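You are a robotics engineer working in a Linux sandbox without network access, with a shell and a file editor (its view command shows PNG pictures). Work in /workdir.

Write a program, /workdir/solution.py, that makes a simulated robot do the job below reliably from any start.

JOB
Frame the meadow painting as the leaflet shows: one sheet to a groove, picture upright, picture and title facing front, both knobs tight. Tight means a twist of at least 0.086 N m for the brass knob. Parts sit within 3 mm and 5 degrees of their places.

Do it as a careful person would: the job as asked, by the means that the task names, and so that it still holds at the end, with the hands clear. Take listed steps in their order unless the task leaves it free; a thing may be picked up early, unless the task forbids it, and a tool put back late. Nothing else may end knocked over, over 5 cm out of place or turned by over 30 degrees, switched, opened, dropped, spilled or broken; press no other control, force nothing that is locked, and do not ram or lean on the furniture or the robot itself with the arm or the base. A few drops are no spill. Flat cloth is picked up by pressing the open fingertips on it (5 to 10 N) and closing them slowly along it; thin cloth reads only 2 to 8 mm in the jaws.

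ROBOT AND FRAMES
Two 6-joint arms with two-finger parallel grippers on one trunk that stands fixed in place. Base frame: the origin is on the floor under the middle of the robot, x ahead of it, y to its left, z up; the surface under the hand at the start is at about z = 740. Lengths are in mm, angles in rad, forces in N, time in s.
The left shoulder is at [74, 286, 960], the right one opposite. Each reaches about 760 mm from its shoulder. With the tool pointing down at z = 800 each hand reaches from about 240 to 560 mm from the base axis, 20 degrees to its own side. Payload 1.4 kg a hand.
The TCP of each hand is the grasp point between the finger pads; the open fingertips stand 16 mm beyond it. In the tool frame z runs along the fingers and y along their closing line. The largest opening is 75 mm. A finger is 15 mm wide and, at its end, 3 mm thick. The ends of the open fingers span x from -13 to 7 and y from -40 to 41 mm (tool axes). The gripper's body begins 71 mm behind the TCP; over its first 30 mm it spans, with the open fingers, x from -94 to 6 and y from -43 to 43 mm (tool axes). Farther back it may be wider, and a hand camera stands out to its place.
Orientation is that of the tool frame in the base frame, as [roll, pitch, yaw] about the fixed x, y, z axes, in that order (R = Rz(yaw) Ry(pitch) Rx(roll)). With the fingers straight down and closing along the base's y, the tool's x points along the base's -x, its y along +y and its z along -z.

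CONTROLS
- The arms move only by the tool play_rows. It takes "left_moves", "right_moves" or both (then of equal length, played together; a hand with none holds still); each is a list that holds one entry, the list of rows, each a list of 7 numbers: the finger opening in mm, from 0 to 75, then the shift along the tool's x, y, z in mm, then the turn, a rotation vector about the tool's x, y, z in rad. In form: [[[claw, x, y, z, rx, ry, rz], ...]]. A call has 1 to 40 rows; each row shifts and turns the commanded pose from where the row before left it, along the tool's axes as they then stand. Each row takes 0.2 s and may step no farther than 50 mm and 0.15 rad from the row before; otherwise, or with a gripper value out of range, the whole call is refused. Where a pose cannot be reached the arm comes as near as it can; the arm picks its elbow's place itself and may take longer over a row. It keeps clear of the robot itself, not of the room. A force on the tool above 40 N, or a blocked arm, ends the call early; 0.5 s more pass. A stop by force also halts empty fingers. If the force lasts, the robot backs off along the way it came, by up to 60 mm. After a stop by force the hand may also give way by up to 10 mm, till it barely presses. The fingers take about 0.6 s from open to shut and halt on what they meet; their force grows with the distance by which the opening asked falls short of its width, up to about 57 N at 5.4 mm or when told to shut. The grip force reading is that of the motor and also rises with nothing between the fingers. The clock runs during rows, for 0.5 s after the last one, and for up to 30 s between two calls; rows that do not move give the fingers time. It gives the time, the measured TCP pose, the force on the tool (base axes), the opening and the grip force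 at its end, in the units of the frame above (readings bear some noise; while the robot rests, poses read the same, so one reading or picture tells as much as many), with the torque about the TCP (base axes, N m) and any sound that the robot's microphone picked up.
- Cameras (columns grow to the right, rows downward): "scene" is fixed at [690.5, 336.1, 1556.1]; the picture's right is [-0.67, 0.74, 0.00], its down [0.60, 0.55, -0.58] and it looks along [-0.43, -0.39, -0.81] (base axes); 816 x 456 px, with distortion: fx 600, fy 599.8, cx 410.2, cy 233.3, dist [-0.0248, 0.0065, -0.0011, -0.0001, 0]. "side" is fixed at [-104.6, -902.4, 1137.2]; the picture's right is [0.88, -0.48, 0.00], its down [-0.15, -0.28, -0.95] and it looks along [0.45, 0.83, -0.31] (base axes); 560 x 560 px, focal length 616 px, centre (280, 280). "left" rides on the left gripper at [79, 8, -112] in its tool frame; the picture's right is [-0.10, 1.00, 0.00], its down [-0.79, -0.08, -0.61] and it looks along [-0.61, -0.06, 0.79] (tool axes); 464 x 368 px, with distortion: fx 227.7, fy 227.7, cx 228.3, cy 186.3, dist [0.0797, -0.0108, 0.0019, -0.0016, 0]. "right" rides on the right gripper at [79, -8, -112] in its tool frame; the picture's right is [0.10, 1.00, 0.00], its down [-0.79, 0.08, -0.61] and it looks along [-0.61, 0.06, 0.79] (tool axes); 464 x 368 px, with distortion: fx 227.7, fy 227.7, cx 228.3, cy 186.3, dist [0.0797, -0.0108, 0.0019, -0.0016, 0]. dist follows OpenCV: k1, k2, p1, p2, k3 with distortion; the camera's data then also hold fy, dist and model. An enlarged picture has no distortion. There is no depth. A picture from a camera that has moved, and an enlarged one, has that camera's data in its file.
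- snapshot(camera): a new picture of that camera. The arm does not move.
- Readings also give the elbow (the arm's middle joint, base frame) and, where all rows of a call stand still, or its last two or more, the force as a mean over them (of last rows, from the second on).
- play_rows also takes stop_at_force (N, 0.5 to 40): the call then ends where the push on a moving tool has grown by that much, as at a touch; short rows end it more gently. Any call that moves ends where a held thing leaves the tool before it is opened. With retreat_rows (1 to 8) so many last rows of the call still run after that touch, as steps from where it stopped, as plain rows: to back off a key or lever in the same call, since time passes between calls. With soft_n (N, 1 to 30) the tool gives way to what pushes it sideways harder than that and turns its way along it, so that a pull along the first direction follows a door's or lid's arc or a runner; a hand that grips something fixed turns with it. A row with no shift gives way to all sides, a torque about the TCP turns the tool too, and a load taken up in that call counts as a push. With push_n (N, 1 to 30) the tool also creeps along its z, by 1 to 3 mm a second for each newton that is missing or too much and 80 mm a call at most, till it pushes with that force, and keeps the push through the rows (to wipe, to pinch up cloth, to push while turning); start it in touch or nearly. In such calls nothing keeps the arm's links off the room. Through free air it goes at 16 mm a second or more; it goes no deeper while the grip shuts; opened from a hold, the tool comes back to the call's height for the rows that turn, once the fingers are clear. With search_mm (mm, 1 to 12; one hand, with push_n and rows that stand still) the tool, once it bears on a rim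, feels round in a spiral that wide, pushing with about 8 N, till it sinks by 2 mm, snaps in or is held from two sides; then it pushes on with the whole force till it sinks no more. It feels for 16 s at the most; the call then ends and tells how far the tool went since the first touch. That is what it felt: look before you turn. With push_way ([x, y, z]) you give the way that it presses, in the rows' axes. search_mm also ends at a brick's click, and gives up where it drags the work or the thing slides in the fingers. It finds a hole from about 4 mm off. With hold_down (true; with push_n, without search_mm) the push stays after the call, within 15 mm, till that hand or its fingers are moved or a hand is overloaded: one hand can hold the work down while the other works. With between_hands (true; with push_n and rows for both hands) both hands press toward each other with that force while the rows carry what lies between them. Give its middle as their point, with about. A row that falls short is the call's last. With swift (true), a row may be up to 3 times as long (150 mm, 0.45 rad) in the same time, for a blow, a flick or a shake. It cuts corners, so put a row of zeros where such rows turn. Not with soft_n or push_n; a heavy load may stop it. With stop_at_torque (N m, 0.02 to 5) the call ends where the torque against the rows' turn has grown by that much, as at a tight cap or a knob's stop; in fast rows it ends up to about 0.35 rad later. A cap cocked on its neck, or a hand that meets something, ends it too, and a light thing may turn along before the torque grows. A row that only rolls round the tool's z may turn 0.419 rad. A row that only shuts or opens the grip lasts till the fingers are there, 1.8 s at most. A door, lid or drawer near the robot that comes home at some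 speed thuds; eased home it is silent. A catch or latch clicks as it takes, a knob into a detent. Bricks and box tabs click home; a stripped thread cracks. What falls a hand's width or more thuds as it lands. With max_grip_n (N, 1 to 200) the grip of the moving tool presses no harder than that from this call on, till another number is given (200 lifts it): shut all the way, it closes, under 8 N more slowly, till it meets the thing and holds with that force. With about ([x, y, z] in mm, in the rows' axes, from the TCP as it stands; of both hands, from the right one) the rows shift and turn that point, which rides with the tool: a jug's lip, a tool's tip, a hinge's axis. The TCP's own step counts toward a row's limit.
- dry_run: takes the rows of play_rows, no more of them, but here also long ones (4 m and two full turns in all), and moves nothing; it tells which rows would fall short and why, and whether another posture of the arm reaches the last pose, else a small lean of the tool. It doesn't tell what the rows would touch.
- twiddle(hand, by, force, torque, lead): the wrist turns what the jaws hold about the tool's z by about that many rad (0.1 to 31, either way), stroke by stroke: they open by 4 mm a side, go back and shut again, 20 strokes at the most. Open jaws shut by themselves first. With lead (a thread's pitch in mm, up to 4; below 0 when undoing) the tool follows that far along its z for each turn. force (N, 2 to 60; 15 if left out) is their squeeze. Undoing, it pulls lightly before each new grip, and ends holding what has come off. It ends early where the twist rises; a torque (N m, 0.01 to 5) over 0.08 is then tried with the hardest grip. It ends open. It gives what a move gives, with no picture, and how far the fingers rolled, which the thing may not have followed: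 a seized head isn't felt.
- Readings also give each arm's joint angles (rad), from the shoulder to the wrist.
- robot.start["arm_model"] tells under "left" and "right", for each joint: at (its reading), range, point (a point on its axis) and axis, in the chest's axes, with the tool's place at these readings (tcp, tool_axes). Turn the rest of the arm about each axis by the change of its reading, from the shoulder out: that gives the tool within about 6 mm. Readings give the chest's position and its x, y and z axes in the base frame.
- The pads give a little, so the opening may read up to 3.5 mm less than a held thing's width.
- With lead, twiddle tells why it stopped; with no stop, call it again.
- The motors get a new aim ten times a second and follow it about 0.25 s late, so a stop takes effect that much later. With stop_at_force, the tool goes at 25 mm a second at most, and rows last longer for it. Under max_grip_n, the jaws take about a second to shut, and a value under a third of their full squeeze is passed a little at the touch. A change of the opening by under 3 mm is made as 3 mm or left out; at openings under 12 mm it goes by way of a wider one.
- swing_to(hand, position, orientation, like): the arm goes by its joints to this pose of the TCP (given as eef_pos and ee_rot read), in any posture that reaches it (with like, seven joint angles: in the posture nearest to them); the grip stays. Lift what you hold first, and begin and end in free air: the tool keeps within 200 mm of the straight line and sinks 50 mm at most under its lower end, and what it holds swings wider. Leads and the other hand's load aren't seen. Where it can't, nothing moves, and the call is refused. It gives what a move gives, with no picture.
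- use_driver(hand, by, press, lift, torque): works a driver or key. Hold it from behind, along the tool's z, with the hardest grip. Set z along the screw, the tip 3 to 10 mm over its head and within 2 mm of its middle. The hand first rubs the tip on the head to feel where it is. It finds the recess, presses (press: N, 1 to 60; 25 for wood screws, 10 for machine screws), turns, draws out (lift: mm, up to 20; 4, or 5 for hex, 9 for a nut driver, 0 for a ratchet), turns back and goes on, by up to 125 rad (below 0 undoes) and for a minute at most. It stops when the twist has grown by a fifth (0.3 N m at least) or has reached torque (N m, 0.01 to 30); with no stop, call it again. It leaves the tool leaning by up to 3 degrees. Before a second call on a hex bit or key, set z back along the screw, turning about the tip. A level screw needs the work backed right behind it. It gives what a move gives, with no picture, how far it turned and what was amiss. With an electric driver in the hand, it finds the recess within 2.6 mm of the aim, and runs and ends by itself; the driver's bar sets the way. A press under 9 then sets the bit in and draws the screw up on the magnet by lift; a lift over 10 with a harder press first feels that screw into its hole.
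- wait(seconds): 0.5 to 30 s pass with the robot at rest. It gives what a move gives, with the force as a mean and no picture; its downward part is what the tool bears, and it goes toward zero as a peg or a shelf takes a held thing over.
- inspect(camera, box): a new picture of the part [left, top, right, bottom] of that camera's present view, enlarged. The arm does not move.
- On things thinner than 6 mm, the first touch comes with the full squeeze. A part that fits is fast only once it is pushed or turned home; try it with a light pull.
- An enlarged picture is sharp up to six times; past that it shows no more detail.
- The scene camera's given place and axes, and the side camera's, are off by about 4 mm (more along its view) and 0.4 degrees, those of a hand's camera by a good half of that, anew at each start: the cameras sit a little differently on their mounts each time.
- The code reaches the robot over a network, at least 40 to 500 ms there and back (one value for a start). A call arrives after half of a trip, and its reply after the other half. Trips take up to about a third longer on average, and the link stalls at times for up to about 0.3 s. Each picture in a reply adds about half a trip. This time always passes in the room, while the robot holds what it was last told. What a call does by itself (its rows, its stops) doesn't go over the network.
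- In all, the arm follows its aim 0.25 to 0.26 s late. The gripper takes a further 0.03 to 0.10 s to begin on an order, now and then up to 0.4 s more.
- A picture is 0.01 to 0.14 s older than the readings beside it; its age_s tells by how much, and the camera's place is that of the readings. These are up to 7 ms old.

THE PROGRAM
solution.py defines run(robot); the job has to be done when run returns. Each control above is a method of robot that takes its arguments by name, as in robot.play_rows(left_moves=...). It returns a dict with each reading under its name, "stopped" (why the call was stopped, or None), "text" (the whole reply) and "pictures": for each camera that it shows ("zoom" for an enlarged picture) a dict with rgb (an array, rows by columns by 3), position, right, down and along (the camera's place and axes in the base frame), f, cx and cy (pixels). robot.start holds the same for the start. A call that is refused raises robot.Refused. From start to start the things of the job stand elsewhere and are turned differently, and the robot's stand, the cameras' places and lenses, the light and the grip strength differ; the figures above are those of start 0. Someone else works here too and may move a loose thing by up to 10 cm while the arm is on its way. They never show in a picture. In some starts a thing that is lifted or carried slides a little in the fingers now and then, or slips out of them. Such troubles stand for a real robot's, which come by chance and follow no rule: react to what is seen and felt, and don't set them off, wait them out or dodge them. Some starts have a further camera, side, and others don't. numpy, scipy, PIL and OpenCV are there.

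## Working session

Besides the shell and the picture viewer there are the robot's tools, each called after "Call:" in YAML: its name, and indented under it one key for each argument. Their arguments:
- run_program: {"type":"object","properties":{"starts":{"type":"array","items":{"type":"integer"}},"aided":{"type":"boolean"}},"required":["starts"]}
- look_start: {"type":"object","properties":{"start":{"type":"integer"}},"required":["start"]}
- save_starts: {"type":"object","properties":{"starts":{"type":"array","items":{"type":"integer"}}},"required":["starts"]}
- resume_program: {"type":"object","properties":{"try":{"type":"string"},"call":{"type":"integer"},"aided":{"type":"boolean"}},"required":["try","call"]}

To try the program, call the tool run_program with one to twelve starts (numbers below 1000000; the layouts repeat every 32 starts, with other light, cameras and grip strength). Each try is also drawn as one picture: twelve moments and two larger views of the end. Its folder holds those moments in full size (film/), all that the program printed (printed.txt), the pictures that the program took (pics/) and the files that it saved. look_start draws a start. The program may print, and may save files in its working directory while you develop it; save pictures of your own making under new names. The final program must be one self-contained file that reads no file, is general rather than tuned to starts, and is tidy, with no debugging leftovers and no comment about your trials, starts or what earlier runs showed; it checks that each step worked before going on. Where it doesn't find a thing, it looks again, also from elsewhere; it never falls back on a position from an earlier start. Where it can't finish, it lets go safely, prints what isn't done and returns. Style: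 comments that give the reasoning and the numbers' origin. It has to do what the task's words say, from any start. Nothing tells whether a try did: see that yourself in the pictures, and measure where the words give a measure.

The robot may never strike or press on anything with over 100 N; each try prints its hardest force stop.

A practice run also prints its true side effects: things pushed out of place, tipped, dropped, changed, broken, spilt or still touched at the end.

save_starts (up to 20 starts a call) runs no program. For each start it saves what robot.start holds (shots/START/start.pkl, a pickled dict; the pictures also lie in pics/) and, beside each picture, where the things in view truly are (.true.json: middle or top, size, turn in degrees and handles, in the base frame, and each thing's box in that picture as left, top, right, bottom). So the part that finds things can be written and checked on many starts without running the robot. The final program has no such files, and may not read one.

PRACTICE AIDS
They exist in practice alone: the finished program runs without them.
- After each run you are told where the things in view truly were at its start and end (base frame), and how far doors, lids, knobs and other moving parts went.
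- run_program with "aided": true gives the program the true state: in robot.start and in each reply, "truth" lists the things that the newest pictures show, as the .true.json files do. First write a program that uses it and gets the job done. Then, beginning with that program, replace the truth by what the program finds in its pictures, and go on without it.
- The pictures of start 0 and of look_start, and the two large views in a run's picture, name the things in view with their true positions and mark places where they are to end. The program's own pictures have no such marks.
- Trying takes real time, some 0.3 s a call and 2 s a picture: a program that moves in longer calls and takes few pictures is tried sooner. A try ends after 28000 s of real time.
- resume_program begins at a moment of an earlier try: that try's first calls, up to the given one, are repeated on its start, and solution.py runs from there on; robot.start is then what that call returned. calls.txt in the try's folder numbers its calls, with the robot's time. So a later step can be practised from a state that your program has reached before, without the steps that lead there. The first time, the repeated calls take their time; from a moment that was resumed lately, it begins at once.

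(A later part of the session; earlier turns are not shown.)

```bash
cd /workdir; sed -n 1,260p dev/src/i_job.py
```

```text
# ---------------------------------------------------------------------------
# Taking, handing over and fitting the parts
# ---------------------------------------------------------------------------

AWAY = shift(z=-BACK_OFF)
POST_DOUBT = spread((0.3, 0.3, 0.1), (0.4, 0.2, 0.7))  # an upright has 0.4 mm of play in its mortise


class Fitter(Seeker):

    def hold(self, name):
        """The present hold on a part, as a list of one grasp."""
        return Grasps(inv(self.poses[name]), self.grasp[name].widths, 0, self.grasp[name].fits)

    def slide(self, name, scale=1.0):
        """The doubt about a held part: flat pads let it slide along them and turn about their closing line."""
        hold = inv(self.poses[name])
        turns, zero = hold[:3, :3], np.zeros((3, 3))
        adjoint = np.block([[turns, np.cross(np.eye(3), hold[:3, 3]) @ turns], [zero, turns]])
        return adjoint @ spread((2 * scale, 0.7, 2 * scale), (0.4, 2 * scale, 0.5))

    def loose(self, name):
        """The doubts about a part that is not in a hand, and about what it stands on."""
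        holder = self.holder[name]
        if holder is None:
            return {name: lying(2.5, 1) if name == "foot" else spread(2, 2)}
        if name in SHEETS:
            # The fingers set a sheet upright as they shut, so its lean does not matter.
            return {holder: lying(2, 0.6)}
        return {holder: lying(2, 0.6), name: POST_DOUBT if name in POSTS else lying(2, 2)}

    def take(self, arm, name, grasp):
        tool, width = grasp.tools[0], grasp.widths[0]
        start = self.pose(name) @ tool
        self.make_way(arm, [start @ AWAY, start, shift(z=LIFT) @ start])
        self.set_claw(arm, open_width(name, width))
        self.travel(arm, arm.solve(start @ AWAY)[0])
        doubts, holder, beads = self.loose(name), self.holder[name], carry(self.pose(name), BEADS[name])
        fit = self.look([arm], doubts, np.r_[beads + 25, beads - 25], self.family(holder) if holder else ())
        self.believe(fit, *doubts)
        self.close_on(arm, name, grasp)
        if name != "foot":
            arm.trail = [shift(z=LIFT) @ arm.pose(arm.goal)]
            self.glide(arm, *arm.trail, stride=5)

    def close_on(self, arm, name, grasp):
        target = self.pose(name) @ grasp.tools[0]
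        self.settle(arm, target @ shift(z=-0.8 * BACK_OFF), 1.5, run_up=[target @ AWAY])
        self.settle(arm, target, 1.0, rounds=3)
        pose = self.pose(name)
        self.set_claw(arm, 0, max_grip_n=200)
        if not self.grips(arm, grasp):
            raise Trouble(f"the {arm.hand} hand missed the {name}")
        # The pads centre the part between them and turn its faces their way.
        off = untwist(inv(arm.pose()) @ pose @ grasp.tools[0]) * (1, 0, 1, 0, 1, 0)
        self.put(name, twist(off) @ inv(grasp.tools[0]), arm.hand)
        self.grasp[name], arm.trail = grasp, []

    def let_go(self, arm, name, holder, room=75):
        pose, width = self.pose(name), self.grasp[name].widths[0]
        self.set_claw(arm, min(open_width(name, width), width + room))
        self.put(name, pose if holder is None else inv(self.pose(holder)) @ pose, holder)
        self.back_off(arm)

    def back_off(self, arm):
        arm.trail = [arm.pose(arm.goal) @ AWAY]
        self.glide(arm, *arm.trail, stride=6)

    def hand_over(self, giver, name, grasp, pose):
        taker = self.other(giver)
        self.travel(giver, giver.solve(pose @ inv(self.poses[name]))[0])
        self.set_claw(taker, open_width(name, grasp.widths[0]))
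        self.travel(taker, taker.solve(self.pose(name) @ grasp.tools[0] @ AWAY)[0])
        self.believe(self.look([giver, taker], {name: self.slide(name)}), name)
        width = self.grasp[name].widths[0]
        self.close_on(taker, name, grasp)
        self.set_claw(giver, open_width(name, width))
        self.back_off(giver)

    def site(self, name):
        """The foot's pose; for what goes on top of the uprights, shifted and turned as their tops are."""
        foot = self.pose("foot")
        if name in POSTS + ["bottom rail", "title block"]:
            return foot
        tops = np.array([carry(self.poses[post], (0, 0, POST_HEIGHT)) for post in POSTS])
        middle = tops[KNOBS.index(name)] - SEATS[name][:3, 3] + (FRAME_X, 0, 0) if name in KNOBS else tops.mean(axis=0)
        across = np.arctan2(*(tops[1] - tops[0])[:2]) / DEG
        return foot @ level(*middle[:2], 0, 0 if name in KNOBS else -across) @ shift(-FRAME_X)

    def frame_doubts(self):
        return {"foot": lying(2, 0.7), **{name: POST_DOUBT for name in POSTS if self.holder[name] == "foot"}}

    def mouth(self, name):
        """Points round the opening that the part goes into, in the foot's frame."""
        x, y, z = SEATS[name][:3, 3]
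        if name in POSTS + ["bottom rail", "title block"]:
            return np.array([(x + a, y + b, 0) for a in (-15, 15) for b in (-35, 35)])
        return np.array([(FRAME_X + a, b, POST_HEIGHT + c) for a in (-16, 16) for c in (2, 30)
                         for b in ((y - 12, y + 12) if name in KNOBS else (-POST_Y, -45, 45, POST_Y))])

    def line_up(self, arm, name, way, anew=False):
        """Bring the part to where it waits, and the other hand's camera to where it can watch."""
        tools = self.site(name) @ way @ inv(self.poses[name])
        tools = np.r_[tools, tools[-1:] @ AWAY]
        self.make_way(arm, tools)
        self.travel(arm, arm.solve(tools[0])[0])
        focus = self.focus(name)
        # The two cameras should look from different sides; a sheet has to be seen by its face.
        across = self.pose("foot")[:3, 1] if name in SHEETS else unit(focus.mean(axis=0) - (arm.pose() @ arm.camera())[:3, 3])
        self.watch(self.other(arm), focus, self.company(arm, arm.solve(tools)), across, anew)
        self.measure(arm, name)

    def focus(self, name):
        """Points on the opening and on the held part's lower end."""
        beads = carry(self.pose(name), BEADS[name])
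        beads = beads[beads[:, 2] < beads[:, 2].min() + 60]
        return np.r_[carry(self.pose("foot"), self.mouth(name)), beads[::len(beads) // 24 + 1]]

    def measure(self, arm, name):
        """Fit the held part and the frame in both cameras."""
        doubts = {**self.frame_doubts(), name: self.slide(name)}
        self.believe(self.look([arm, self.other(arm)], doubts, self.focus(name), self.rails()), "foot", name)

    def steer(self, arm, name, *poses, **how):
        """Take the held part through these poses in the frame of its site."""
        self.glide(arm, *(self.site(name) @ np.array(poses) @ inv(self.poses[name])), **how)

    def aim_at(self, arm, name, pose, point, onward=-Z):
        """Bring that point of the part to where it is at this pose, ready to go onward, till the cameras confirm it."""
        for _ in range(4):
            start, end = self.site(name) @ np.array([shift(*-7 * onward) @ pose, pose]) @ inv(self.poses[name])
            self.settle(arm, end, 0.6, carry(self.poses[name], point), [start])
            self.measure(arm, name)
            miss = carry(inv(self.site(name)) @ self.pose(name), point) - carry(pose, point)
            if np.linalg.norm(np.cross(miss, onward)) < 0.8 and abs(miss @ onward) < 2:
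                return

    def lag(self, arm, onward=-Z):
        """How far the hand stays short of where it was sent, along a direction in the foot's frame."""
        return (arm.pose(arm.goal) - arm.pose())[:3, 3] @ self.pose("foot")[:3, :3] @ onward

    def above(self, name):
        """Height of a part over its seat."""
        return (inv(self.pose("foot")) @ self.pose(name))[2, 3] - SEATS[name][2, 3]

    def insert(self, arm, name, way):
        """Lower a part with tenons or holes into its seat. Their chamfers catch it from 1.9 mm off."""
        depth, end = DEPTHS[name], way[-1]
        seat = shift(z=SEATS[name][2, 3] - end[2, 3]) @ end
        tip, travel = (0, 0, 0 if name in KNOBS + ["top rail"] else -depth), depth - (end - seat)[2, 3]
        for attempt in range(3):
            self.aim_at(arm, name, shift(z=depth + 3) @ seat, tip)
            # The arm gives 2 mm for each newton, so going past the rim or the seat only presses lightly.
            self.steer(arm, name, shift(z=depth - 7) @ seat, stride=2)
            if self.above(name) < depth - 2:
                if travel > 4:
                    self.steer(arm, name, shift(z=-4) @ end, stride=2.5)
                self.measure(arm, name)
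                if self.above(name) < depth - travel + 1.7:
                    return self.steer(arm, name, shift(z=-1) @ end)
            self.steer(arm, name, way[0], stride=4)
            self.line_up(arm, name, way, anew=True)
        raise Trouble(f"the {name} did not go in")

    def thread(self, arm, name, mouth, gate, width):
        """Get a part in between the uprights, where it has less than 1 mm of room a side.

        It goes in by one corner, which then pushes its upright aside. At the pose `mouth` the part's leading edge
        lies along the y of the `gate`, and it goes on against the gate's z.
        """
        def tipped(side, out, height, degrees=4):
            corner = side * width / 2
            return gate @ shift(0, corner + side * out, height) @ turn(X, -degrees * side) @ shift(0, -corner) @ inv(gate) @ mouth

        def room(side):
            return arm.room(arm.solve(self.site(name) @ tipped(side, -2.5, 4) @ inv(self.poses[name])))[0]

        side, onward = max((-1, 1), key=room), -gate[:3, 2]
        self.steer(arm, name, tipped(side, 0, 12, 0))
        self.aim_at(arm, name, tipped(side, -2.5, 4), carry(inv(mouth) @ gate, (0, side * width / 2, 0)), onward)
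        self.steer(arm, name, tipped(side, -2.5, -4.5), stride=2)
        if self.lag(arm, onward) > 3.5:
            return False
        self.steer(arm, name, tipped(side, 2.5, -4.5), tipped(side, 2.5, -12), tipped(side, 2, -20, 1), stride=2)
        return self.lag(arm, onward) < 6

    def fit_sheet(self, arm, name, way):
        mouth = shift(z=DEPTHS[name]) @ SEATS[name]
        for _ in range(4):
            if self.thread(arm, name, mouth, mouth, SHEET_WIDTH):
                self.steer(arm, name, shift(z=-28) @ mouth, stride=2)
                self.measure(arm, name)
                corners = carry(inv(self.site(name)) @ self.pose(name), [(0, y, 0) for y in span(0, SHEET_WIDTH)])
                if np.abs(corners[:, 0] - mouth[0, 3]).max() < 0.45 * GROOVE_PITCH and corners[:, 2].max() < mouth[2, 3] - 15:
                    break
            self.steer(arm, name, shift(z=6) @ mouth, way[1], way[0], stride=4)
            self.line_up(arm, name, way, anew=True)
        else:
            raise Trouble(f"the {name} did not get into its grooves")
        tips = carry(self.site(name) @ way[-1] @ inv(self.poses[name]), [(-6, 0, 16), (6, 0, 16)])[:, 2].min()
        # However the sheet sits in the fingers, their tips stop just above the sheets that are in.
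        self.steer(arm, name, shift(z=FOOT_Z + RAIL_FLOOR + SHEET_HEIGHT + 3.5 - tips) @ way[-1], stride=7)
        if self.lag(arm) > 6:
            raise Trouble(f"the {name} sticks in its grooves")

    def fit_rail(self, arm, name, way):
        corners = carry(way[1], SHAPES[name].corners)
        lead = corners[corners[:, 0].argmax()]
        gate = shift(FRAME_X - 16, 0, lead[2]) @ turn(Y, -90)
        for _ in range(4):
            if self.thread(arm, name, shift(FRAME_X - 16 - lead[0]) @ way[1], gate, RAIL_LENGTH):
                break
            self.steer(arm, name, way[0], stride=4)
            self.line_up(arm, name, way, anew=True)
        else:
            raise Trouble(f"the {name} did not get in between the uprights")
        self.steer(arm, name, way[1], shift(z=12) @ way[-1], stride=3)
        self.aim_at(arm, name, shift(z=5) @ way[-1], (0, 0, -RAIL_TENON))
        self.steer(arm, name, shift(z=-1) @ way[-1], stride=2)
        self.set_claw(arm, open_width(name, 32))
        # The front finger follows the rail up to where its front face belongs, which pushes the tenon into the slot.
        tool = inv(self.pose("foot")) @ arm.pose()
        tip = min(carry(tool, [(0, side * arm.opening / 2, 16) for side in (-1, 1)]), key=lambda tip: tip[0])
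        self.glide(arm, *(self.pose("foot") @ shift(x, 0, 7 - tip[2]) @ tool for x in (2, FRAME_X - 14 - tip[0])), stride=1.5)

    def fit_part(self, arm, name):
        way = ways(name)[self.fitting(arm, name, self.hold(name))[:, 0].argmax()]
        self.line_up(arm, name, way)
        (self.fit_sheet if name in SHEETS else self.fit_rail if name == "bottom rail" else self.insert)(arm, name, way)
        self.let_go(arm, name, "foot", 14)
        self.poses[name] = SEATS[name] @ (FLIP if way[-1][1, 1] * SEATS[name][1, 1] < 0 else np.eye(4))
        if name in KNOBS:
            self.poses[name] = shift(z=THREAD) @ self.poses[name]
        doubts = {**self.frame_doubts(), name: spread((2, 1, 3), (1, 5 if name == "bottom rail" else 1, 1))}
        self.believe(self.look([arm, self.other(arm)], doubts, carry(self.pose(name), BEADS[name]), self.rails(name)))

    def rails(self, apart_from=None):
        return [name for name in self.things("foot") if name.endswith("rail") and name != apart_from]

    # The knobs ---------------------------------------------------------------

    def knob_gap(self, arm, name):
        """Look at a knob on its stud; how far it stands above the top rail."""
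        doubts = {"foot": lying(2, 0.7), name: spread((0.3, 0.3, 1), (0.5, 0.5, 0))}
        self.believe(self.look([arm], doubts, carry(self.pose(name), 3 * BEADS[name]), ["top rail"]))
        return self.poses[name][2, 3] - self.poses["top rail"][2, 3] - TOP_HEIGHT

    def screw(self, name):
        """Run a knob down with a grip so light that it slips at the stop; then tighten it with a firmer one."""
        length, arm, grasp = self.stroke(name)
        if length < 40:
            raise Trouble(f"no hand can turn the {name}")
        wide = open_width(name, grasp.widths[0])

        def tool(degrees):
            # Toward the end the fingertips stay up, clear of the rail.
            place_ = shift(*self.poses[name][:2, 3], max(self.poses[name][2, 3] - 0.5, TOP_Z + 2))
            return self.pose("foot") @ place_ @ turn(Z, -degrees) @ grasp.tools[0]
```

```bash
cd /workdir; sed -n 260,460p dev/src/i_job.py; cat dev/src/z_run.py
```

```text
            return self.pose("foot") @ place_ @ turn(Z, -degrees) @ grasp.tools[0]

        def swing(start, end):
            self.glide(arm, *map(tool, np.linspace(start, end, int(abs(end - start) / 5) + 1)[1:]))

        def twist_at(grip):
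            """Mean torque about the vertical in a short stroke, with this grip or with none."""
            if grip:
                self.set_claw(arm, 0, max_grip_n=grip)
            torques = []
            for start in range(0, 40, 8):
                swing(start, start + 8)
                torques.append(self.reply[arm.hand + "_ft_torque"][2])
            self.set_claw(arm, wide)
            swing(40, 0)
            return np.mean(torques)

        self.make_way(arm, [tool(0) @ AWAY, *map(tool, range(0, length + 1, 30))])
        self.set_claw(arm, wide)
        self.travel(arm, arm.solve(tool(0) @ AWAY)[0])
        gap = self.knob_gap(arm, name)
        self.settle(arm, tool(0) @ shift(z=-15), 1.2)
        for _ in range(12):
            self.settle(arm, tool(0), 1.2)
            gap = self.knob_gap(arm, name)
            if gap < 0.35:
                break
            self.settle(arm, tool(0), 1.2)
            for _ in range(int(min(gap + 0.2, 1.0) / PITCH * 360 / length) + 1):
                self.set_claw(arm, 0, max_grip_n=12)
                swing(0, length)
                self.set_claw(arm, wide)
                swing(length, 0)
        friction = twist_at(0)
        for grip in (36, 36, 36, 36, 45, 45, 200, 200, 200, 200):
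            if twist_at(grip) - friction > 0.14:
                break
            self.knob_gap(arm, name)
            self.settle(arm, tool(0), 1.2)
        else:
            raise Trouble(f"the {name} does not get tight")
        self.back_off(arm)

    # Making ready ------------------------------------------------------------

    def foot_goal(self):
        """The place nearest to the handiest one that the foot can slide to, clear of all things."""
        foot, others = self.pose("foot"), [name for name in self.known() if self.holder[name] is None and name != "foot"]

        def room(poses):
            beads = carry(poses, BEADS["foot"])
            return np.array([SHAPES[name].gap(carry(inv(self.pose(name)), beads)).min(axis=-1) for name in others])

        goals = [level(x, foot[1, 3] + y, FOOT_Z, angle)
                 for x in range(380, 560, 10) for y in range(-40, 41, 10) for angle in range(-12, 13, 4)]
        need = np.minimum(room(foot[None]) - 1, 14)  # it ends up to 6 mm from where it is sent
        for goal in sorted(goals, key=lambda goal: unhandy(goal) + apart(goal, foot)[0] / 200):
            if (room(np.array([blend(foot, goal, part) for part in (1, 0.8, 0.6, 0.4, 0.2)])) > need).all():
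                return goal
        return foot

    def draw_foot(self):
        """Slide the foot to a handier place, lifted just enough to take most of its weight."""
        goal = self.foot_goal()
        if unhandy(self.pose("foot")) < max(unhandy(goal) + 0.5, 1):
            return
        way = [shift(z=2) @ blend(self.pose("foot"), goal, part) for part in (0, 0.25, 0.5, 0.75, 1)]
        ease, arm, grasp = self.choose("foot", {arm: np.minimum(self.taking(arm, "foot"), self.ease(arm, "foot", way, GRASPS["foot"]))
                                                for arm in self.arms.values()})
        if ease <= 0:
            return
        self.take(arm, "foot", grasp)
        hold = inv(self.poses["foot"])
        # Under the foot's weight the hand sags by about 6 mm, and friction holds it back by about as much.
        beyond = shift(*5 * unit(goal[:3, 3] - self.pose("foot")[:3, 3])) @ goal @ hold
        self.glide(arm, shift(z=10) @ arm.pose(arm.goal), shift(z=10) @ beyond, beyond, stride=4)
        self.leave_foot(arm)
        self.believe(self.look([arm], {"foot": lying(3, 2)}), "foot")

    def leave_foot(self, arm):
        self.relax(arm)
        self.let_go(arm, "foot", None)
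        self.put("foot", level(*self.pose("foot")[:2, 3], FOOT_Z, heading(self.pose("foot"))))

    def fetch_early(self, name):
        """Stand a part at a handier place if it could not be taken well once the frame is up."""
        if self.holder[name] not in HANDS:
            later = self.finished(name).first_hold(name)[0]
            if later > GOOD - 0.15:
                return
            plans = [(*self.stopover(name, arm, GRASPS[name], self.taking(arm, name)), arm) for arm in self.arms.values()]
            ease, hold, _, arm = max(plans, key=lambda plan: plan[0])
            if ease <= max(later, 0):
                return
            self.take(arm, name, hold)
        arm = self.arms[self.holder[name]]
        ease, _, pose = self.stopover(name, arm, self.hold(name), np.ones(1))
        if ease <= 0:
            raise Trouble(f"there is no place for the {name}")
        self.set_down(arm, name, pose)

    def set_down(self, arm, name, pose):
        tool = pose @ inv(self.poses[name])
        self.make_way(arm, [shift(z=LIFT) @ tool, tool, tool @ AWAY])
        self.travel(arm, arm.solve(shift(z=LIFT) @ tool)[0])
        self.believe(self.look([arm], {name: self.slide(name)}), name)
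        tool = pose @ inv(self.poses[name])
        self.settle(arm, shift(z=5) @ tool, 1)
        self.glide(arm, shift(z=-1.5) @ tool, stride=2)
        self.let_go(arm, name, None)
        self.put(name, pose)

    # The whole job -----------------------------------------------------------

    def seated(self, name):
        """Whether a part was last seen in its place; a knob may still be at the top of its thread."""
        if self.holder[name] != "foot" or name in self.lost:
            return False
        if name in KNOBS:
            return np.linalg.norm(self.poses[name][:3, 3] - SEATS[name][:3, 3]) < THREAD + 2
        far, angle = np.min([apart(self.poses[name], way) for way in (SEATS[name], SEATS[name] @ FLIP)[:1 + name.endswith("rail")]], axis=0)
        return far < (6 if name in SHEETS + ["top rail"] else 2.5) and angle < 4

    def bring(self, name):
        """Get a part into its place, changing the grip on the way as often as it takes."""
        for _ in range(8):
            if self.seated(name):
                return self.screw(name) if name in KNOBS else None
            if self.holder[name] not in HANDS:
                ease, arm, grasp = self.first_hold(name)
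                if ease <= 0:
                    raise Trouble(f"there is no way to take the {name}")
                self.take(arm, name, grasp)
            else:
                self.pass_on(self.arms[self.holder[name]], name)
        raise Trouble(f"the {name} does not stay in its place")

    def pass_on(self, arm, name):
        """Fit a held part if that is easy from this hold, else hand it over or set it down."""
        hold = self.hold(name)
        direct = self.fitting(arm, name, hold).max()
        plans = [(direct + 0.15, functools.partial(self.fit_part, arm, name))]
        for relay in [False] * (name not in SMALL) + [True] * bool(name in RELAYS and hold.fits[0]):
            if max(ease for ease, _ in plans) < GOOD - 0.15 * relay:
                ease, _, grasp, pose = self.meeting(name, arm, hold, np.ones(1), 4, relay)
                plans.append((ease, functools.partial(self.hand_over, arm, name, grasp, pose)))
        if max(ease for ease, _ in plans) < GOOD - 0.15 and name not in RELAYS:
            ease, _, pose = self.stopover(name, arm, hold, np.ones(1))
            plans.append((ease, functools.partial(self.set_down, arm, name, pose)))
        ease, step = max(plans, key=lambda plan: plan[0])
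        if ease <= 0:
            raise Trouble(f"there is no way to fit the {name}")
        step()

    def recover(self, name):
        """After a mishap: get the hands clear, and make sure of all that this part's step rests on."""
        for arm in self.arms.values():
            if self.holder["foot"] == arm.hand:
                self.leave_foot(arm)
            for held in self.things(arm.hand):
                if arm.claw > 0:
                    self.let_go(arm, held, None)
            self.retreat(arm)
        holder = self.holder[name]
        for thing in dict.fromkeys(["foot", holder, name]):
            if thing in SHAPES and self.holder[thing] not in HANDS and (thing not in SHEETS or thing in self.lost):
                self.locate(thing)

    def persist(self, name, step, tries=6):
        for left in range(tries - 1, -1, -1):
            try:
                if left < tries - 1:
                    self.recover(name)
                return step()
            except Trouble as trouble:
                print(f"Trouble: {trouble}.")
                if not left:
                    raise

    def work(self):
        self.explore()
        self.persist("foot", self.draw_foot)
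        self.persist("title block", functools.partial(self.fetch_early, "title block"))
        for name in SEATS:
            self.persist(name, functools.partial(self.bring, name))


def unhandy(foot):
    """How far a pose of the foot is from where both hands reach all of the frame; up to 1 is good enough."""
    x, y = foot[:2, 3]
    return max((432 - x) / 14, (x - 432) / 30) + max(abs(y) - 60, 0) / 150 + abs(heading(foot)) / 14


def run(robot):
    fitter = Fitter(robot)
    try:
        fitter.work()
    except (Trouble, robot.Refused) as trouble:
        print(f"Not done: {trouble}.")
    for arm in fitter.arms.values():
        fitter.park(arm)
```

```bash
cd /workdir; cat dev/src/h_find.py; cat dev/hooks.py dev/off.py dev/mk.sh dev/tq.sh dev/sum.sh dev/ml.py
```

```text
# ---------------------------------------------------------------------------
# Finding the things
# ---------------------------------------------------------------------------

LARGE = {"board": BOARD_Z, "foot": FOOT_Z, "rack": RACK_Z, "leaflet": TABLE_Z}
TILE = 125.0  # half the width of a patch that is searched at a time; more than anyone moves a thing
TILES = [np.array([x, y, TABLE_Z]) for y in range(-575, 576, 230) for x in (290, 520)]  # all that the hands reach


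def square(middle, reach):
    return middle + reach * np.array([(x, y, 0) for x in (-1, 0, 1) for y in (-1, 0, 1)])


class Seeker(Worker):

    def explore(self):
        """Find all things, and the flaws of the arms."""
        for name, (base, pose) in STORED.items():
            self.put(name, pose, base)
        for _ in range(2):  # first to get the hands out of the way, then with a free view
            pictures = [self.snap(camera) for camera in self.fixed]
            for name in LARGE:
                guesses = np.concatenate([self.guesses(name, middle + 60 * X, TILE) for middle in TILES])
                self.put(name, scan(pictures, self.assembly(name), guesses, 14)[0].astype(float))
            for arm in self.arms.values():
                self.park(arm)
        self.survey()
        for name in (*LARGE, "bottom rail", "title block"):
            self.locate(name)

    def assembly(self, name):
        """A thing with all that stands on it, as one body."""
        if not self.things(name):
            return SHAPES[name]
        whole = Shape().join(SHAPES[name], np.eye(4))
        for part in self.things(name):
            whole = whole if part == "clear pane" else whole.join(SHAPES[part], self.poses[part])
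        return whole

    def berths(self, name):
        """The places that are made for a part, each as holder and pose."""
        found = [("foot", SEATS[name])] + [STORED.get(name) or SLOTS[name]]
        found += [(holder, pose @ FLIP) for holder, pose in found if name not in SHEETS + KNOBS]
        return [(holder, pose) for holder, pose in found if holder in self.holder]

    def guesses(self, name, middle, reach):
        """Poses in which a thing may lie within reach of that place, 14 mm apart for a large one and else 5 mm."""
        if name in LARGE:
            # These stand upright and face the robot, more or less.
            step, lying_poses, turns = 14, shift(z=LARGE[name] - TABLE_Z)[None], np.arange(-42, 43, 6)
        else:
            step, lying_poses, turns = 5, rests(SHAPES[name]), np.arange(0, 360, 10)
        offsets = np.arange(-reach, reach + 1, step)
        spots = np.array([(middle[0] + x, middle[1] + y, TABLE_Z) for x in offsets for y in offsets])
        for base in [base for base in ("board", "foot", "rack") if base in self.holder and name not in LARGE]:
            spots[SHAPES[base].gap(carry(inv(self.pose(base)), spots + 5 * Z)) < 0, 2] = LARGE[base]
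        poses = np.tile((frame(rot(turns[:, None] * DEG * Z))[:, None] @ lying_poses).astype(np.float32), (len(spots), 1, 1, 1, 1))
        poses[..., :3, 3] += spots[:, None, None]
        berths = [] if name in LARGE else [self.pose(holder) @ pose for holder, pose in self.berths(name)]
        near = [pose for pose in berths if np.abs(pose[:2, 3] - middle[:2]).max() < reach + 20]
        return np.r_[poses.reshape(-1, 4, 4), np.reshape(near, (-1, 4, 4)).astype(np.float32)]

    def overview(self):
        """A picture from each fixed camera, whose pose is set right by the large things."""
        for arm in self.arms.values():
            self.park(arm)
        names = [name for base in LARGE if base in self.holder for name in self.family(base)]
        pictures = {camera: self.snap(camera) for camera in self.fixed}
        for camera, picture in pictures.items():
            view = View(picture, [camera], {name: (SHAPES[name], self.chain(name)) for name in names})
            picture.pose = Fit({**self.poses, camera: picture.pose}, {camera: spread(8, 0.5)}, [view]).solve()[camera]
        return pictures

    def free_watch(self, points, anew=False):
        """Take the nearer free hand to watch these points; that arm, or None."""
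        for arm in sorted(self.arms.values(), key=lambda arm: np.linalg.norm(arm.points[0] - points.mean(axis=0))):
            if not self.things(arm.hand) and (self.watch(arm, points, anew=anew)
                                              or self.park(self.other(arm)) and self.watch(arm, points, anew=anew)):
                return arm
        return None

    def suspects(self, name, middle, overview):
        """Likeness and pose of the best matches in one patch, as the fixed cameras show it or else a hand's camera."""
        shape = self.assembly(name)
        focus = square(middle, TILE + np.ptp(shape.corners, axis=0).max() / 2)
        pictures = []
        for camera, whole in (overview or {}).items():
            if whole.shows(whole.pixels(carry(inv(whole.pose), square(middle, TILE)))).any():
                pictures.append(self.snap(camera, (whole.f, whole.middle, whole.size), carry(inv(whole.pose), focus)))
                pictures[-1].pose = whole.pose
        arm = None if overview else self.free_watch(square(middle, TILE))
        if arm:
            pictures.append(self.picture(arm))
        for picture in pictures:
            self.explain(picture)
        found = scan(pictures, shape, self.guesses(name, middle, TILE), 14 if name in LARGE else 5, 6) if pictures else []
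        # Among the many edges of the floor or a hand anything fits somehow, but no better than it does beside.
        beside = frame(np.tile(np.eye(3), (9, 1, 1)), square(np.zeros(3), 22))
        values = [np.mean([likeness(picture, shape, beside @ pose, 1) for picture in pictures], axis=0) for pose in found]
        return [(value[4] - np.median(value), pose) for value, pose in zip(values, found) if self.room_for(name, pose)]

    def explain(self, picture):
        """Strike out the edges of the things that are not sought, and all that is printed on them."""
        names = [name for name in self.known() if not self.lost & set(self.chain(name))]
        view = View(picture, [picture.pose], {name: (SHAPES[name], self.chain(name)) for name in names})
        if names:
            view.trace(self.poses, 2)
            picture.explained[tuple(view.project(self.poses).round().astype(int).T[::-1])] = 1
        for name in {*SHEETS, "leaflet"} & {*names}:
            corners = carry(inv(picture.pose) @ self.pose(name), SHAPES[name].corners)
            if corners[:, 2].min() > 30:
                cv2.fillConvexPoly(picture.explained, cv2.convexHull(picture.pixels(corners).astype(np.int32)), 1)
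        picture.explained = cv2.dilate(picture.explained, np.ones((5, 5)))

    def room_for(self, name, pose):
        """Whether most of a thing at that pose would be outside of all others."""
        beads = carry(pose, BEADS[name])
        gaps = [SHAPES[thing].gap(carry(inv(self.pose(thing)), beads)) for thing in self.known() if name not in self.chain(thing)]
        return np.mean(np.min(gaps, axis=0) < -1) < 0.4

    def confirm(self, name, pose):
        """Look closely at a suspect from two sides. If it is there, it is put on the bench in the pose that fits best."""
        shape, rivals = self.assembly(name), None
        focus = carry(pose, shape.corners)
        middle = focus.mean(axis=0)
        self.put(name, pose.astype(float))
        for anew in (False, True):
            arm = self.free_watch(focus[::len(focus) // 24 + 1], anew)
            if arm is None:
                return False
            picture = self.picture(arm, np.r_[focus + 20, focus - 20])
            if rivals is None:
                guesses = np.r_[self.guesses(name, pose[:3, 3] if name in LARGE else middle, 20), [pose]]
                rivals = [(0, guess) for guess in scan([picture], shape, guesses, 14 if name in LARGE else 4, 5)]
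                # Which way round a part lies shows only in its small edges, so both ways are tried in full.
                rivals += [(0, shift(*middle) @ FLIP @ shift(*-middle) @ guess) for _, guess in rivals[:name == "title block"]]
            fits = []
            for score, guess in rivals:
                self.put(name, guess)
                doubts = {name: lying(4, 2) if name in LARGE else spread(3, 5), arm.hand: HAND_DOUBT}
                fit = Fit(self.all_poses(), doubts, [self.view(arm, picture, self.family(name))]).solve()
                fits += [(score + fit.score(), fit)] * bool(fit.sees(name) and self.room_for(name, fit[name]))
            if not fits:
                return False
            rivals = [(score, fit[name]) for score, fit in sorted(fits, key=lambda pair: -pair[0])]
            self.put(name, rivals[0][1])
        self.lost.remove(name)
        for holder, berth in [] if name in LARGE else self.berths(name):
            far, angle = apart(self.pose(holder) @ berth, rivals[0][1])
            if far < 6 and (angle < 6 or name in KNOBS):
                self.put(name, inv(self.pose(holder)) @ rivals[0][1], holder)
        return True

    def locate(self, name):
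        """Make sure of a thing's pose. If it is not where it was, seek it nearby and then everywhere."""
        self.lost.add(name)
        nearby = [np.array([*self.pose(name)[:2, 3], TABLE_Z])] if name in self.holder else []
        if nearby and self.confirm(name, self.pose(name)):
            return
        for by_hand, middles in itertools.product((False, True), (nearby, TILES)):
            overview = self.overview() if middles and not by_hand else None
            found = [suspect for middle in middles for suspect in self.suspects(name, middle, overview)]
            poses = [pose for _, pose in sorted(found, key=lambda suspect: -suspect[0])]
            places = [carry(pose, SHAPES[name].corners).mean(axis=0) for pose in poses]
            poses = [pose for k, pose in enumerate(poses) if not k or cdist(places[k:k + 1], places[:k]).min() > 30]
            if any(self.confirm(name, pose) for pose in poses[:4]):
                return
        raise Trouble(f"the {name} is nowhere to be seen")
# dev logging by wrapping methods
import builtins
_LOG=[None,0,0]
def log(*a):
    if _LOG[0] is None: _LOG[0]=open('trace.txt','w')
    builtins.print(*[f'{x:.2f}' if isinstance(x,float) else x for x in a],file=_LOG[0],flush=True)
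def sh(n): return {'first upright':'u1','second upright':'u2','first knob':'k1','second knob':'k2','left':'L','right':'R'}.get(n,n.split()[0])
def save_fit(fit,tag):
    ims=[overlay(v,fit.poses(),1.5,tag) for v in fit.views];h=max(i.shape[0] for i in ims)
    im=np.hstack([np.pad(i,((0,h-i.shape[0]),(0,0),(0,0))) for i in ims]);_LOG[1]+=1
    cv2.imwrite(f'L{_LOG[1]:03d}.jpg',im[...,::-1],[1,88])
    log(f'  L{_LOG[1]:03d}',tag,*[f"{sh(n)}:{fit.count[n]}/{fit.support[n]:.2f}" for n in fit.count if fit.count[n] or n not in POSTS],*[f"{sh(n)}{six(inv(fit.prior[n])@fit[n]).round(1).tolist()}".replace(', ',' ').replace('-0.0','0').replace('0.0','0') for n in fit.free if n in fit.count and fit.count[n] or n in HANDS])
def hook(cls,name,before=None,after=None):
    if not hasattr(cls,name): return
    old=getattr(cls,name)
    def new(self,*a,**k):
        if before: before(self,*a,**k)
        try: r=old(self,*a,**k)
        except Trouble as e:
            if before: log('  !!',name,e)
            raise
        if after: after(self,r,*a,**k)
        return r
    setattr(cls,name,new)
def brief(x): return x.hand if isinstance(x,Arm) else x if isinstance(x,(str,int,float)) else ('tool'+str(six(x.tools[0]).round().astype(int).tolist()).replace(', ',' ') if isinstance(x,Grasps) and len(x.tools)==1 else '')
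_TR={}
def _truth(t):
    old=_TR.setdefault(t['name'],[]);c=np.array(t['centre'])
    if old and min(np.linalg.norm(c-o) for o in old)>3 and t['name'] in('frame foot','sheet rack','frame parts board','frame leaflet'): log('  MOVED',t['name'],c,t['yaw'],t['tilt'],f'c{_LOG[2]}')
    if not old or min(np.linalg.norm(c-o) for o in old)>3: old.append(c)
    _TR.setdefault('last',{})[t['name']]=t
class Counter:
    def __init__(s,r): s._r=r;s.start=r.start;s.Refused=r.Refused
    def __getattr__(s,n):
        f=getattr(s._r,n)
        def g(*a,**k):
            _LOG[2]+=1;r=f(*a,**k)
            if r.get('stopped'): log('  STOP',r['stopped'])
            for key in r:
                if 'sound' in key or 'hear' in key: log('  SOUND',r[key])
            if any(w in r.get('text','') for w in('thud','click','crack')): log('  SOUND',r['text'][-120:].replace('\n',' '))
            for t in r.get('truth') or []: _truth(t)
            return r
        return g
hook(Worker,'look',after=lambda s,r,arms,doubts,*a,**k:save_fit(r,'+'.join(x.hand[0] for x in arms)))
hook(Worker,'settle',after=lambda s,r,arm,pose,tol,point=(0,0,0),run_up=(),rounds=0:log('  settle',tol,(carry(pose,point)-carry(arm.pose(),point)).round(1),'trim',arm.trim.round(1),f'c{_LOG[2]}'))
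def _sight(s,r,arm,bases,doubt):
    log('  sight',arm.hand,*[f"{x[2]}{six(inv(arm.pose()@arm.camera())@s.pose(x[2])@x[3]).round(1).tolist()}".replace(', ',' ') for x in r])
hook(Worker,'sight',after=_sight)
def _flaws(s,r,*a):
    for a in s.arms.values(): log('flaws',a.hand,(a.flaws[0]/DEG).round(1),a.flaws[3,:3].round(1),(a.flaws[3,3:]/DEG).round(1),a.flaws[4,:3].round(1))
    log('bases',*[six(s.pose(n))[[0,1,5]].round(1) for n in('foot','board','rack')])
hook(Worker,'survey',after=_flaws)
for _n in ('take','hand_over','set_down','fit_part','line_up','insert','thread','let_go','park','screw','draw_foot','locate','recover','retreat','fetch_early','press','tighten'):
    hook(Fitter,_n,before=(lambda n:lambda s,*a,**k:log(n,*[brief(x) for x in (*a,*k.values())],f'c{_LOG[2]}'))(_n))
hook(Bench,'path',after=lambda s,r,arm,goal:r is None and log('  nopath',arm.hand,s.clearance(arm,np.array([arm.joints,goal]),s.tool_balls(arm),company=s.company(s.other(arm)))))
def _meas(s,r,arm,name):
    log('    at',name,six(inv(s.site(name)@SEATS[name])@s.pose(name)@(FLIP if name.endswith('rail') and abs(heading(inv(s.site(name))@s.pose(name)))>90 else np.eye(4))).round(1))
_JD=[]
def _play(s,r,arm,*a,**k):
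    _JD.append((arm.hand,arm.inverse(arm.aim)[0],arm.joints,s.reply[arm.hand+'_contact_force'],s.reply[arm.hand+'_ft_torque']))
    if len(_JD)%20==0: pickle.dump(_JD,open('jd.pkl','wb'))
hook(Worker,'play',after=_play)
def _state(W):
    d={k:v for k,v in W.__dict__.items() if k not in('robot','reply')};d['arms']={h:a.__dict__ for h,a in W.arms.items()}
    d['grasp']={k:(g.tools,g.widths,g.costs,g.fits) for k,g in W.grasp.items()};return d
def _look(s,fit,arms,doubts,focus=None,beside=()):
    pics=[dict(jpg=cv2.imencode('.png',v.picture.rgb)[1],f=v.picture.f,middle=v.picture.middle,pose=v.picture.pose) for v in fit.views]
    pickle.dump((_state(s),[a.hand for a in arms],doubts,focus,list(beside),pics),open(f'L{_LOG[1]:03d}.pkl','wb'))
hook(Worker,'look',after=_look)
hook(Fitter,'measure',after=_meas)
hook(Fitter,'lag',after=lambda s,r,arm,*a:log('  lag',float(r),(arm.pose()[:3,3]-arm.pose(arm.goal)[:3,3]).round(1),s.reply[arm.hand+'_contact_force']))
hook(Fitter,'close_on',after=lambda s,r,arm,name,g:log('  width',s.reply[arm.hand+'_gripper_width'],'of',g.widths[0],s.reply[arm.hand+'_grip_force'],six(s.poses[name]@g.tools[0]).round(1)))
def load_state(robot,blob):
    import base64,zlib
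    d,n=pickle.loads(zlib.decompress(base64.b64decode(blob)));_LOG[2]=n
    W=Fitter.__new__(Fitter);W.robot,W.reply=robot,robot.start;W.arms={}
    for h,a in d.pop('arms').items():
        W.arms[h]=Arm.__new__(Arm);W.arms[h].__dict__.update({'lens':(227.7,np.array([228.3,186.3]),np.array([464,368])),**a})
    d['grasp']={k:Grasps(*v) for k,v in d['grasp'].items()};W.__dict__.update(d);return W
def save_state(W,tag):
    d={k:v for k,v in W.__dict__.items() if k not in('robot','reply')};d['arms']={h:a.__dict__ for h,a in W.arms.items()}
    d['grasp']={k:(g.tools,g.widths,g.costs,g.fits) for k,g in W.grasp.items()}
    pickle.dump((d,_LOG[2]),open(f'state_{_LOG[2]}.pkl','wb'));log('STATE',tag,'call',_LOG[2])
hook(Fitter,'knob_gap',after=lambda s,r,*a:log('    gap',float(r)))
hook(Fitter,'above',after=lambda s,r,*a:log('  above',float(r)))
def _tq(s,r,arm,*a,**k):
    if arm.claw==0 and not s.things(arm.hand) and abs(arm.opening-17)<4: log('    tq',s.reply[arm.hand+'_grip_force'],s.reply[arm.hand+'_ft_torque'][2])
hook(Worker,'glide',after=_tq)

hook(Fitter,'bring',before=lambda s,name:save_state(s,name))
def _err(s,name):
    t=_TR.get('last',{}).get({'foot':'frame foot','board':'frame parts board','rack':'sheet rack','leaflet':'frame leaflet'}.get(name,name))
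    P=s.pose(name);c=carry(P,[(SHAPES[name].corners.min(0)+SHAPES[name].corners.max(0))/2])[0]
    return f"{c.round()} h{heading(P):.0f} lean{lean(P):.0f} truth {t and (t['centre'],t['yaw']+90,t['tilt'])}"
hook(Seeker,'confirm',after=lambda s,r,name,pose:log('  confirm',name,r,six(pose.astype(float)).round(),'->',_err(s,name),s.holder[name],f'c{_LOG[2]}'))
hook(Seeker,'suspects',after=lambda s,r,name,middle,ov:r and log('  suspects',middle[:2].round(),*[f"{l:.2f}@{p[0,3]:.0f},{p[1,3]:.0f}" for l,p in r[:3]]))
hook(Worker,'survey',before=lambda s:[log('scan',n,_err(s,n)) for n in LARGE])
_solve=Fit.solve
def _solve2(self):
    f=_solve(self)
    if sys._getframe(1).f_code.co_name=='confirm':
        n=next(iter(f.free));_CF.append(f);log('    rival',f"{f.count[n]}/{f.support[n]:.2f} s{f.score():.1f}",six(f[n]).round())
    return f
Fit.solve=_solve2;_CF=[]
def _cf(s,r,name,pose):
    if _CF: f=max([f for f in _CF if f.views[0].picture is _CF[-1].views[0].picture],key=Fit.score);save_fit(f,'confirm');_CF.clear()
hook(Seeker,'confirm',after=_cf)
def print(*a): log('TROUBLE' if str(a[0]).startswith('Trouble') else 'PRINT',*a,f'c{_LOG[2]}')
_run=run
def run(robot):
    import traceback,builtins
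    R=Counter(robot);log('env',os.environ.get('OPENBLAS_NUM_THREADS'),os.environ.get('OMP_NUM_THREADS'),cv2.getNumThreads())
    for t in robot.start.get('truth') or []: _truth(t)
    try:
        if 'STATE' in globals(): dev_resume(load_state(R,STATE))
        else: dev_main(R)
    except Exception as e: log('FAILED',*traceback.format_exc().split('\n')[-9:]);builtins.print('crash',repr(e)[:150])
    log('END',f'c{_LOG[2]}',f'cpu{time.process_time():.0f}')
def dev_main(R): _run(R)
def dev_resume(W):
    for name in SEATS:
        if W.holder[name]!='foot' or name in KNOBS and W.poses[name][2,3]>TOP_Z+1: W.persist(name,functools.partial(W.bring,name))
    for a in W.arms.values(): W.park(a)
# offline harness: exec(open('dev/off.py').read())
import glob,os
os.environ['OPENBLAS_NUM_THREADS']=os.environ['OMP_NUM_THREADS']='1'
for _f in sorted(glob.glob('/workdir/dev/src/[a-z]_*.py'))+['/workdir/dev/dv.py']: exec(compile(open(_f).read(),_f,'exec'))
class Fake:
    class Refused(Exception): pass
    def __init__(s,n):
        s.start=pickle.load(open(f'/workdir/shots/{n}/start.pkl','rb'));s.W=None;s.calls=0;s.rows=0
    def play_rows(s,left_moves=None,right_moves=None,**k):
        r={'stopped':None};s.calls+=1
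        for h,m in(('left',left_moves),('right',right_moves)):
            a=s.W.arms[h];T=a.aim;w=a.claw
            for row in (m[0] if m else []):
                assert np.linalg.norm(row[1:4])<=50 and np.linalg.norm(row[4:])<=0.15,row
                s.rows+=1
            r.update({h+'_eef_pos':T[:3,3],h+'_ee_rot':Rotation.from_matrix(T[:3,:3]).as_euler('xyz'),h+'_gripper_width':w,h+'_contact_force':[0,0,0],h+'_ft_torque':[0,0,0],h+'_grip_force':0})
        return r
def rundir(r,s): return sorted(glob.glob(f'/workdir/runs/*{r}_start{s}'))[-1]
def restore(n,d,cls=None):
    R=Fake(n%32 if os.path.exists(f'/workdir/shots/{n%32}') else 0);W=(cls or Fitter)(R);R.W=W;d=dict(d)
    for h,a in d.pop('arms').items(): W.arms[h].__dict__.update(a)
    d['grasp']={k:Grasps(*v) for k,v in d['grasp'].items()};W.__dict__.update(d);return W
def load_look(r,s,k):
    d,hands,doubts,focus,beside,pics=pickle.load(open(f'{rundir(r,s)}/L{k:03d}.pkl','rb'));W=restore(s,d);P=[]
    for p in pics:
        T=p['pose'];P.append(Picture(dict(rgb=cv2.imdecode(p['jpg'],1),f=p['f'],cx=p['middle'][0]+.5,cy=p['middle'][1]+.5,position=T[:3,3],right=T[:3,0],down=T[:3,1],along=T[:3,2])))
    W.pics=dict(zip(hands,P));W.picture=lambda arm,focus=None:W.pics[arm.hand]
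    return W,[W.arms[h] for h in hands],doubts,focus,beside
def sh(n): return {'first upright':'u1','second upright':'u2','first knob':'k1','second knob':'k2','left':'L','right':'R'}.get(n,n.split()[0])
def show(fit):
    return ' '.join([f"{sh(n)}:{fit.count[n]}/{fit.support[n]:.2f}" for n in fit.count if fit.count[n]]+[f"{sh(n)}{six(inv(fit.prior[n])@fit[n]).round(1).tolist()}".replace(', ',' ').replace('-0.0','0').replace('0.0','0') for n in fit.free if fit.count.get(n,1)])
LEAF={2:(153,10,-12),3:(115,-27,-19),5:(140,52,3),9:(151,4,10),16:(147,14,3)}
def planned(n):
    R=Fake(n);T=all_truth(n);W=truth_bench(Fitter(R),T);R.W=W;W.lost.clear()
    if n in LEAF: x,y,a=LEAF[n];W.put('leaflet',W.pose('foot')@level(x,y,TABLE_Z-FOOT_Z,a))
    for a in W.arms.values(): a.joints=a.goal=a.inverse(PARKED[a.hand])[0];a.aim=PARKED[a.hand]
    g=W.foot_goal()
    if not unhandy(W.pose('foot'))<max(unhandy(g)+.5,1): W.put('foot',g)
    return W
#!/bin/bash
# mk.sh run1 [state.pkl]
cd /workdir; cat dev/src/[a-z]_*.py dev/dv.py dev/hooks.py ${1:+dev/$1.py} > solution.py
[ -n "$2" ] && python -c "import base64,zlib;print('STATE='+repr(base64.b64encode(zlib.compress(open('$2','rb').read()))))" >> solution.py
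python -m py_compile solution.py
#!/bin/bash
# tq.sh RUN START pattern nlines [width]: compact trace
dev/tr.sh $1 $2 "$3" 2000 600 | grep -vE "rival|^  settle|^retreat|^park|^  suspects|!! (bring|fit_part)|^fit_part|^STATE|^recover|^thread" | sed -E 's/ (u1|u2|foot|bottom|top|k1|k2|board):[0-9]+\// \1 /g; s/ (u1|u2|L|R)\[[^]]*\]?//g; s/(meadow) painting|(window) mount|(backing) board|(clear) pane|(bottom|top) rail/\1\2\3\4\5/g; s/  +/ /g' | head -${4:-40} | cut -c1-${5:-170}
#!/bin/bash
for d in /workdir/runs/$1_start*; do echo -n "== ${d##*_}: "; grep -E "STATE|FAILED|MOVED|REFOUND|STOP|SOUND|TROUBLE|^hand_over|^set_down|^find|^line_up.*True" $d/trace.txt | cut -c1-${2:-120} | sed -E 's/STATE //;s/ call / /;s/^hand_over.*/HO/;s/^set_down.*/SD/;s/^line_up.*/RETRY/' | tr '\n' ';' ; echo; done
import sys,glob
from PIL import Image
# ml.py out_width RUN:START:Lnum ...
w=int(sys.argv[1]);ims=[]
for a in sys.argv[2:]:
    r,s,n=a.split(':');d=sorted(glob.glob(f'/workdir/runs/*{r}_start{s}'))[-1]
    im=Image.open(f'{d}/L{int(n):03d}.jpg' if n.isdigit() else glob.glob(f'{d}/{n}*')[0]).convert('RGB');k=w/1392 if n.isdigit() else w/im.width
    ims.append(im.resize((int(im.width*k),int(im.height*k)),Image.LANCZOS))
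rows=[[]]
for i in ims:
    if sum(x.width for x in rows[-1])+i.width>max(w,1400): rows.append([])
    rows[-1].append(i)
W=Image.new('RGB',(max(sum(x.width for x in r) for r in rows),sum(max(x.height for x in r) for r in rows)));y=0
for r in rows:
    x=0
    for i in r: W.paste(i,(x,y));x+=i.width
    y+=max(i.height for i in r)
W.save('/workdir/m0.png')
```

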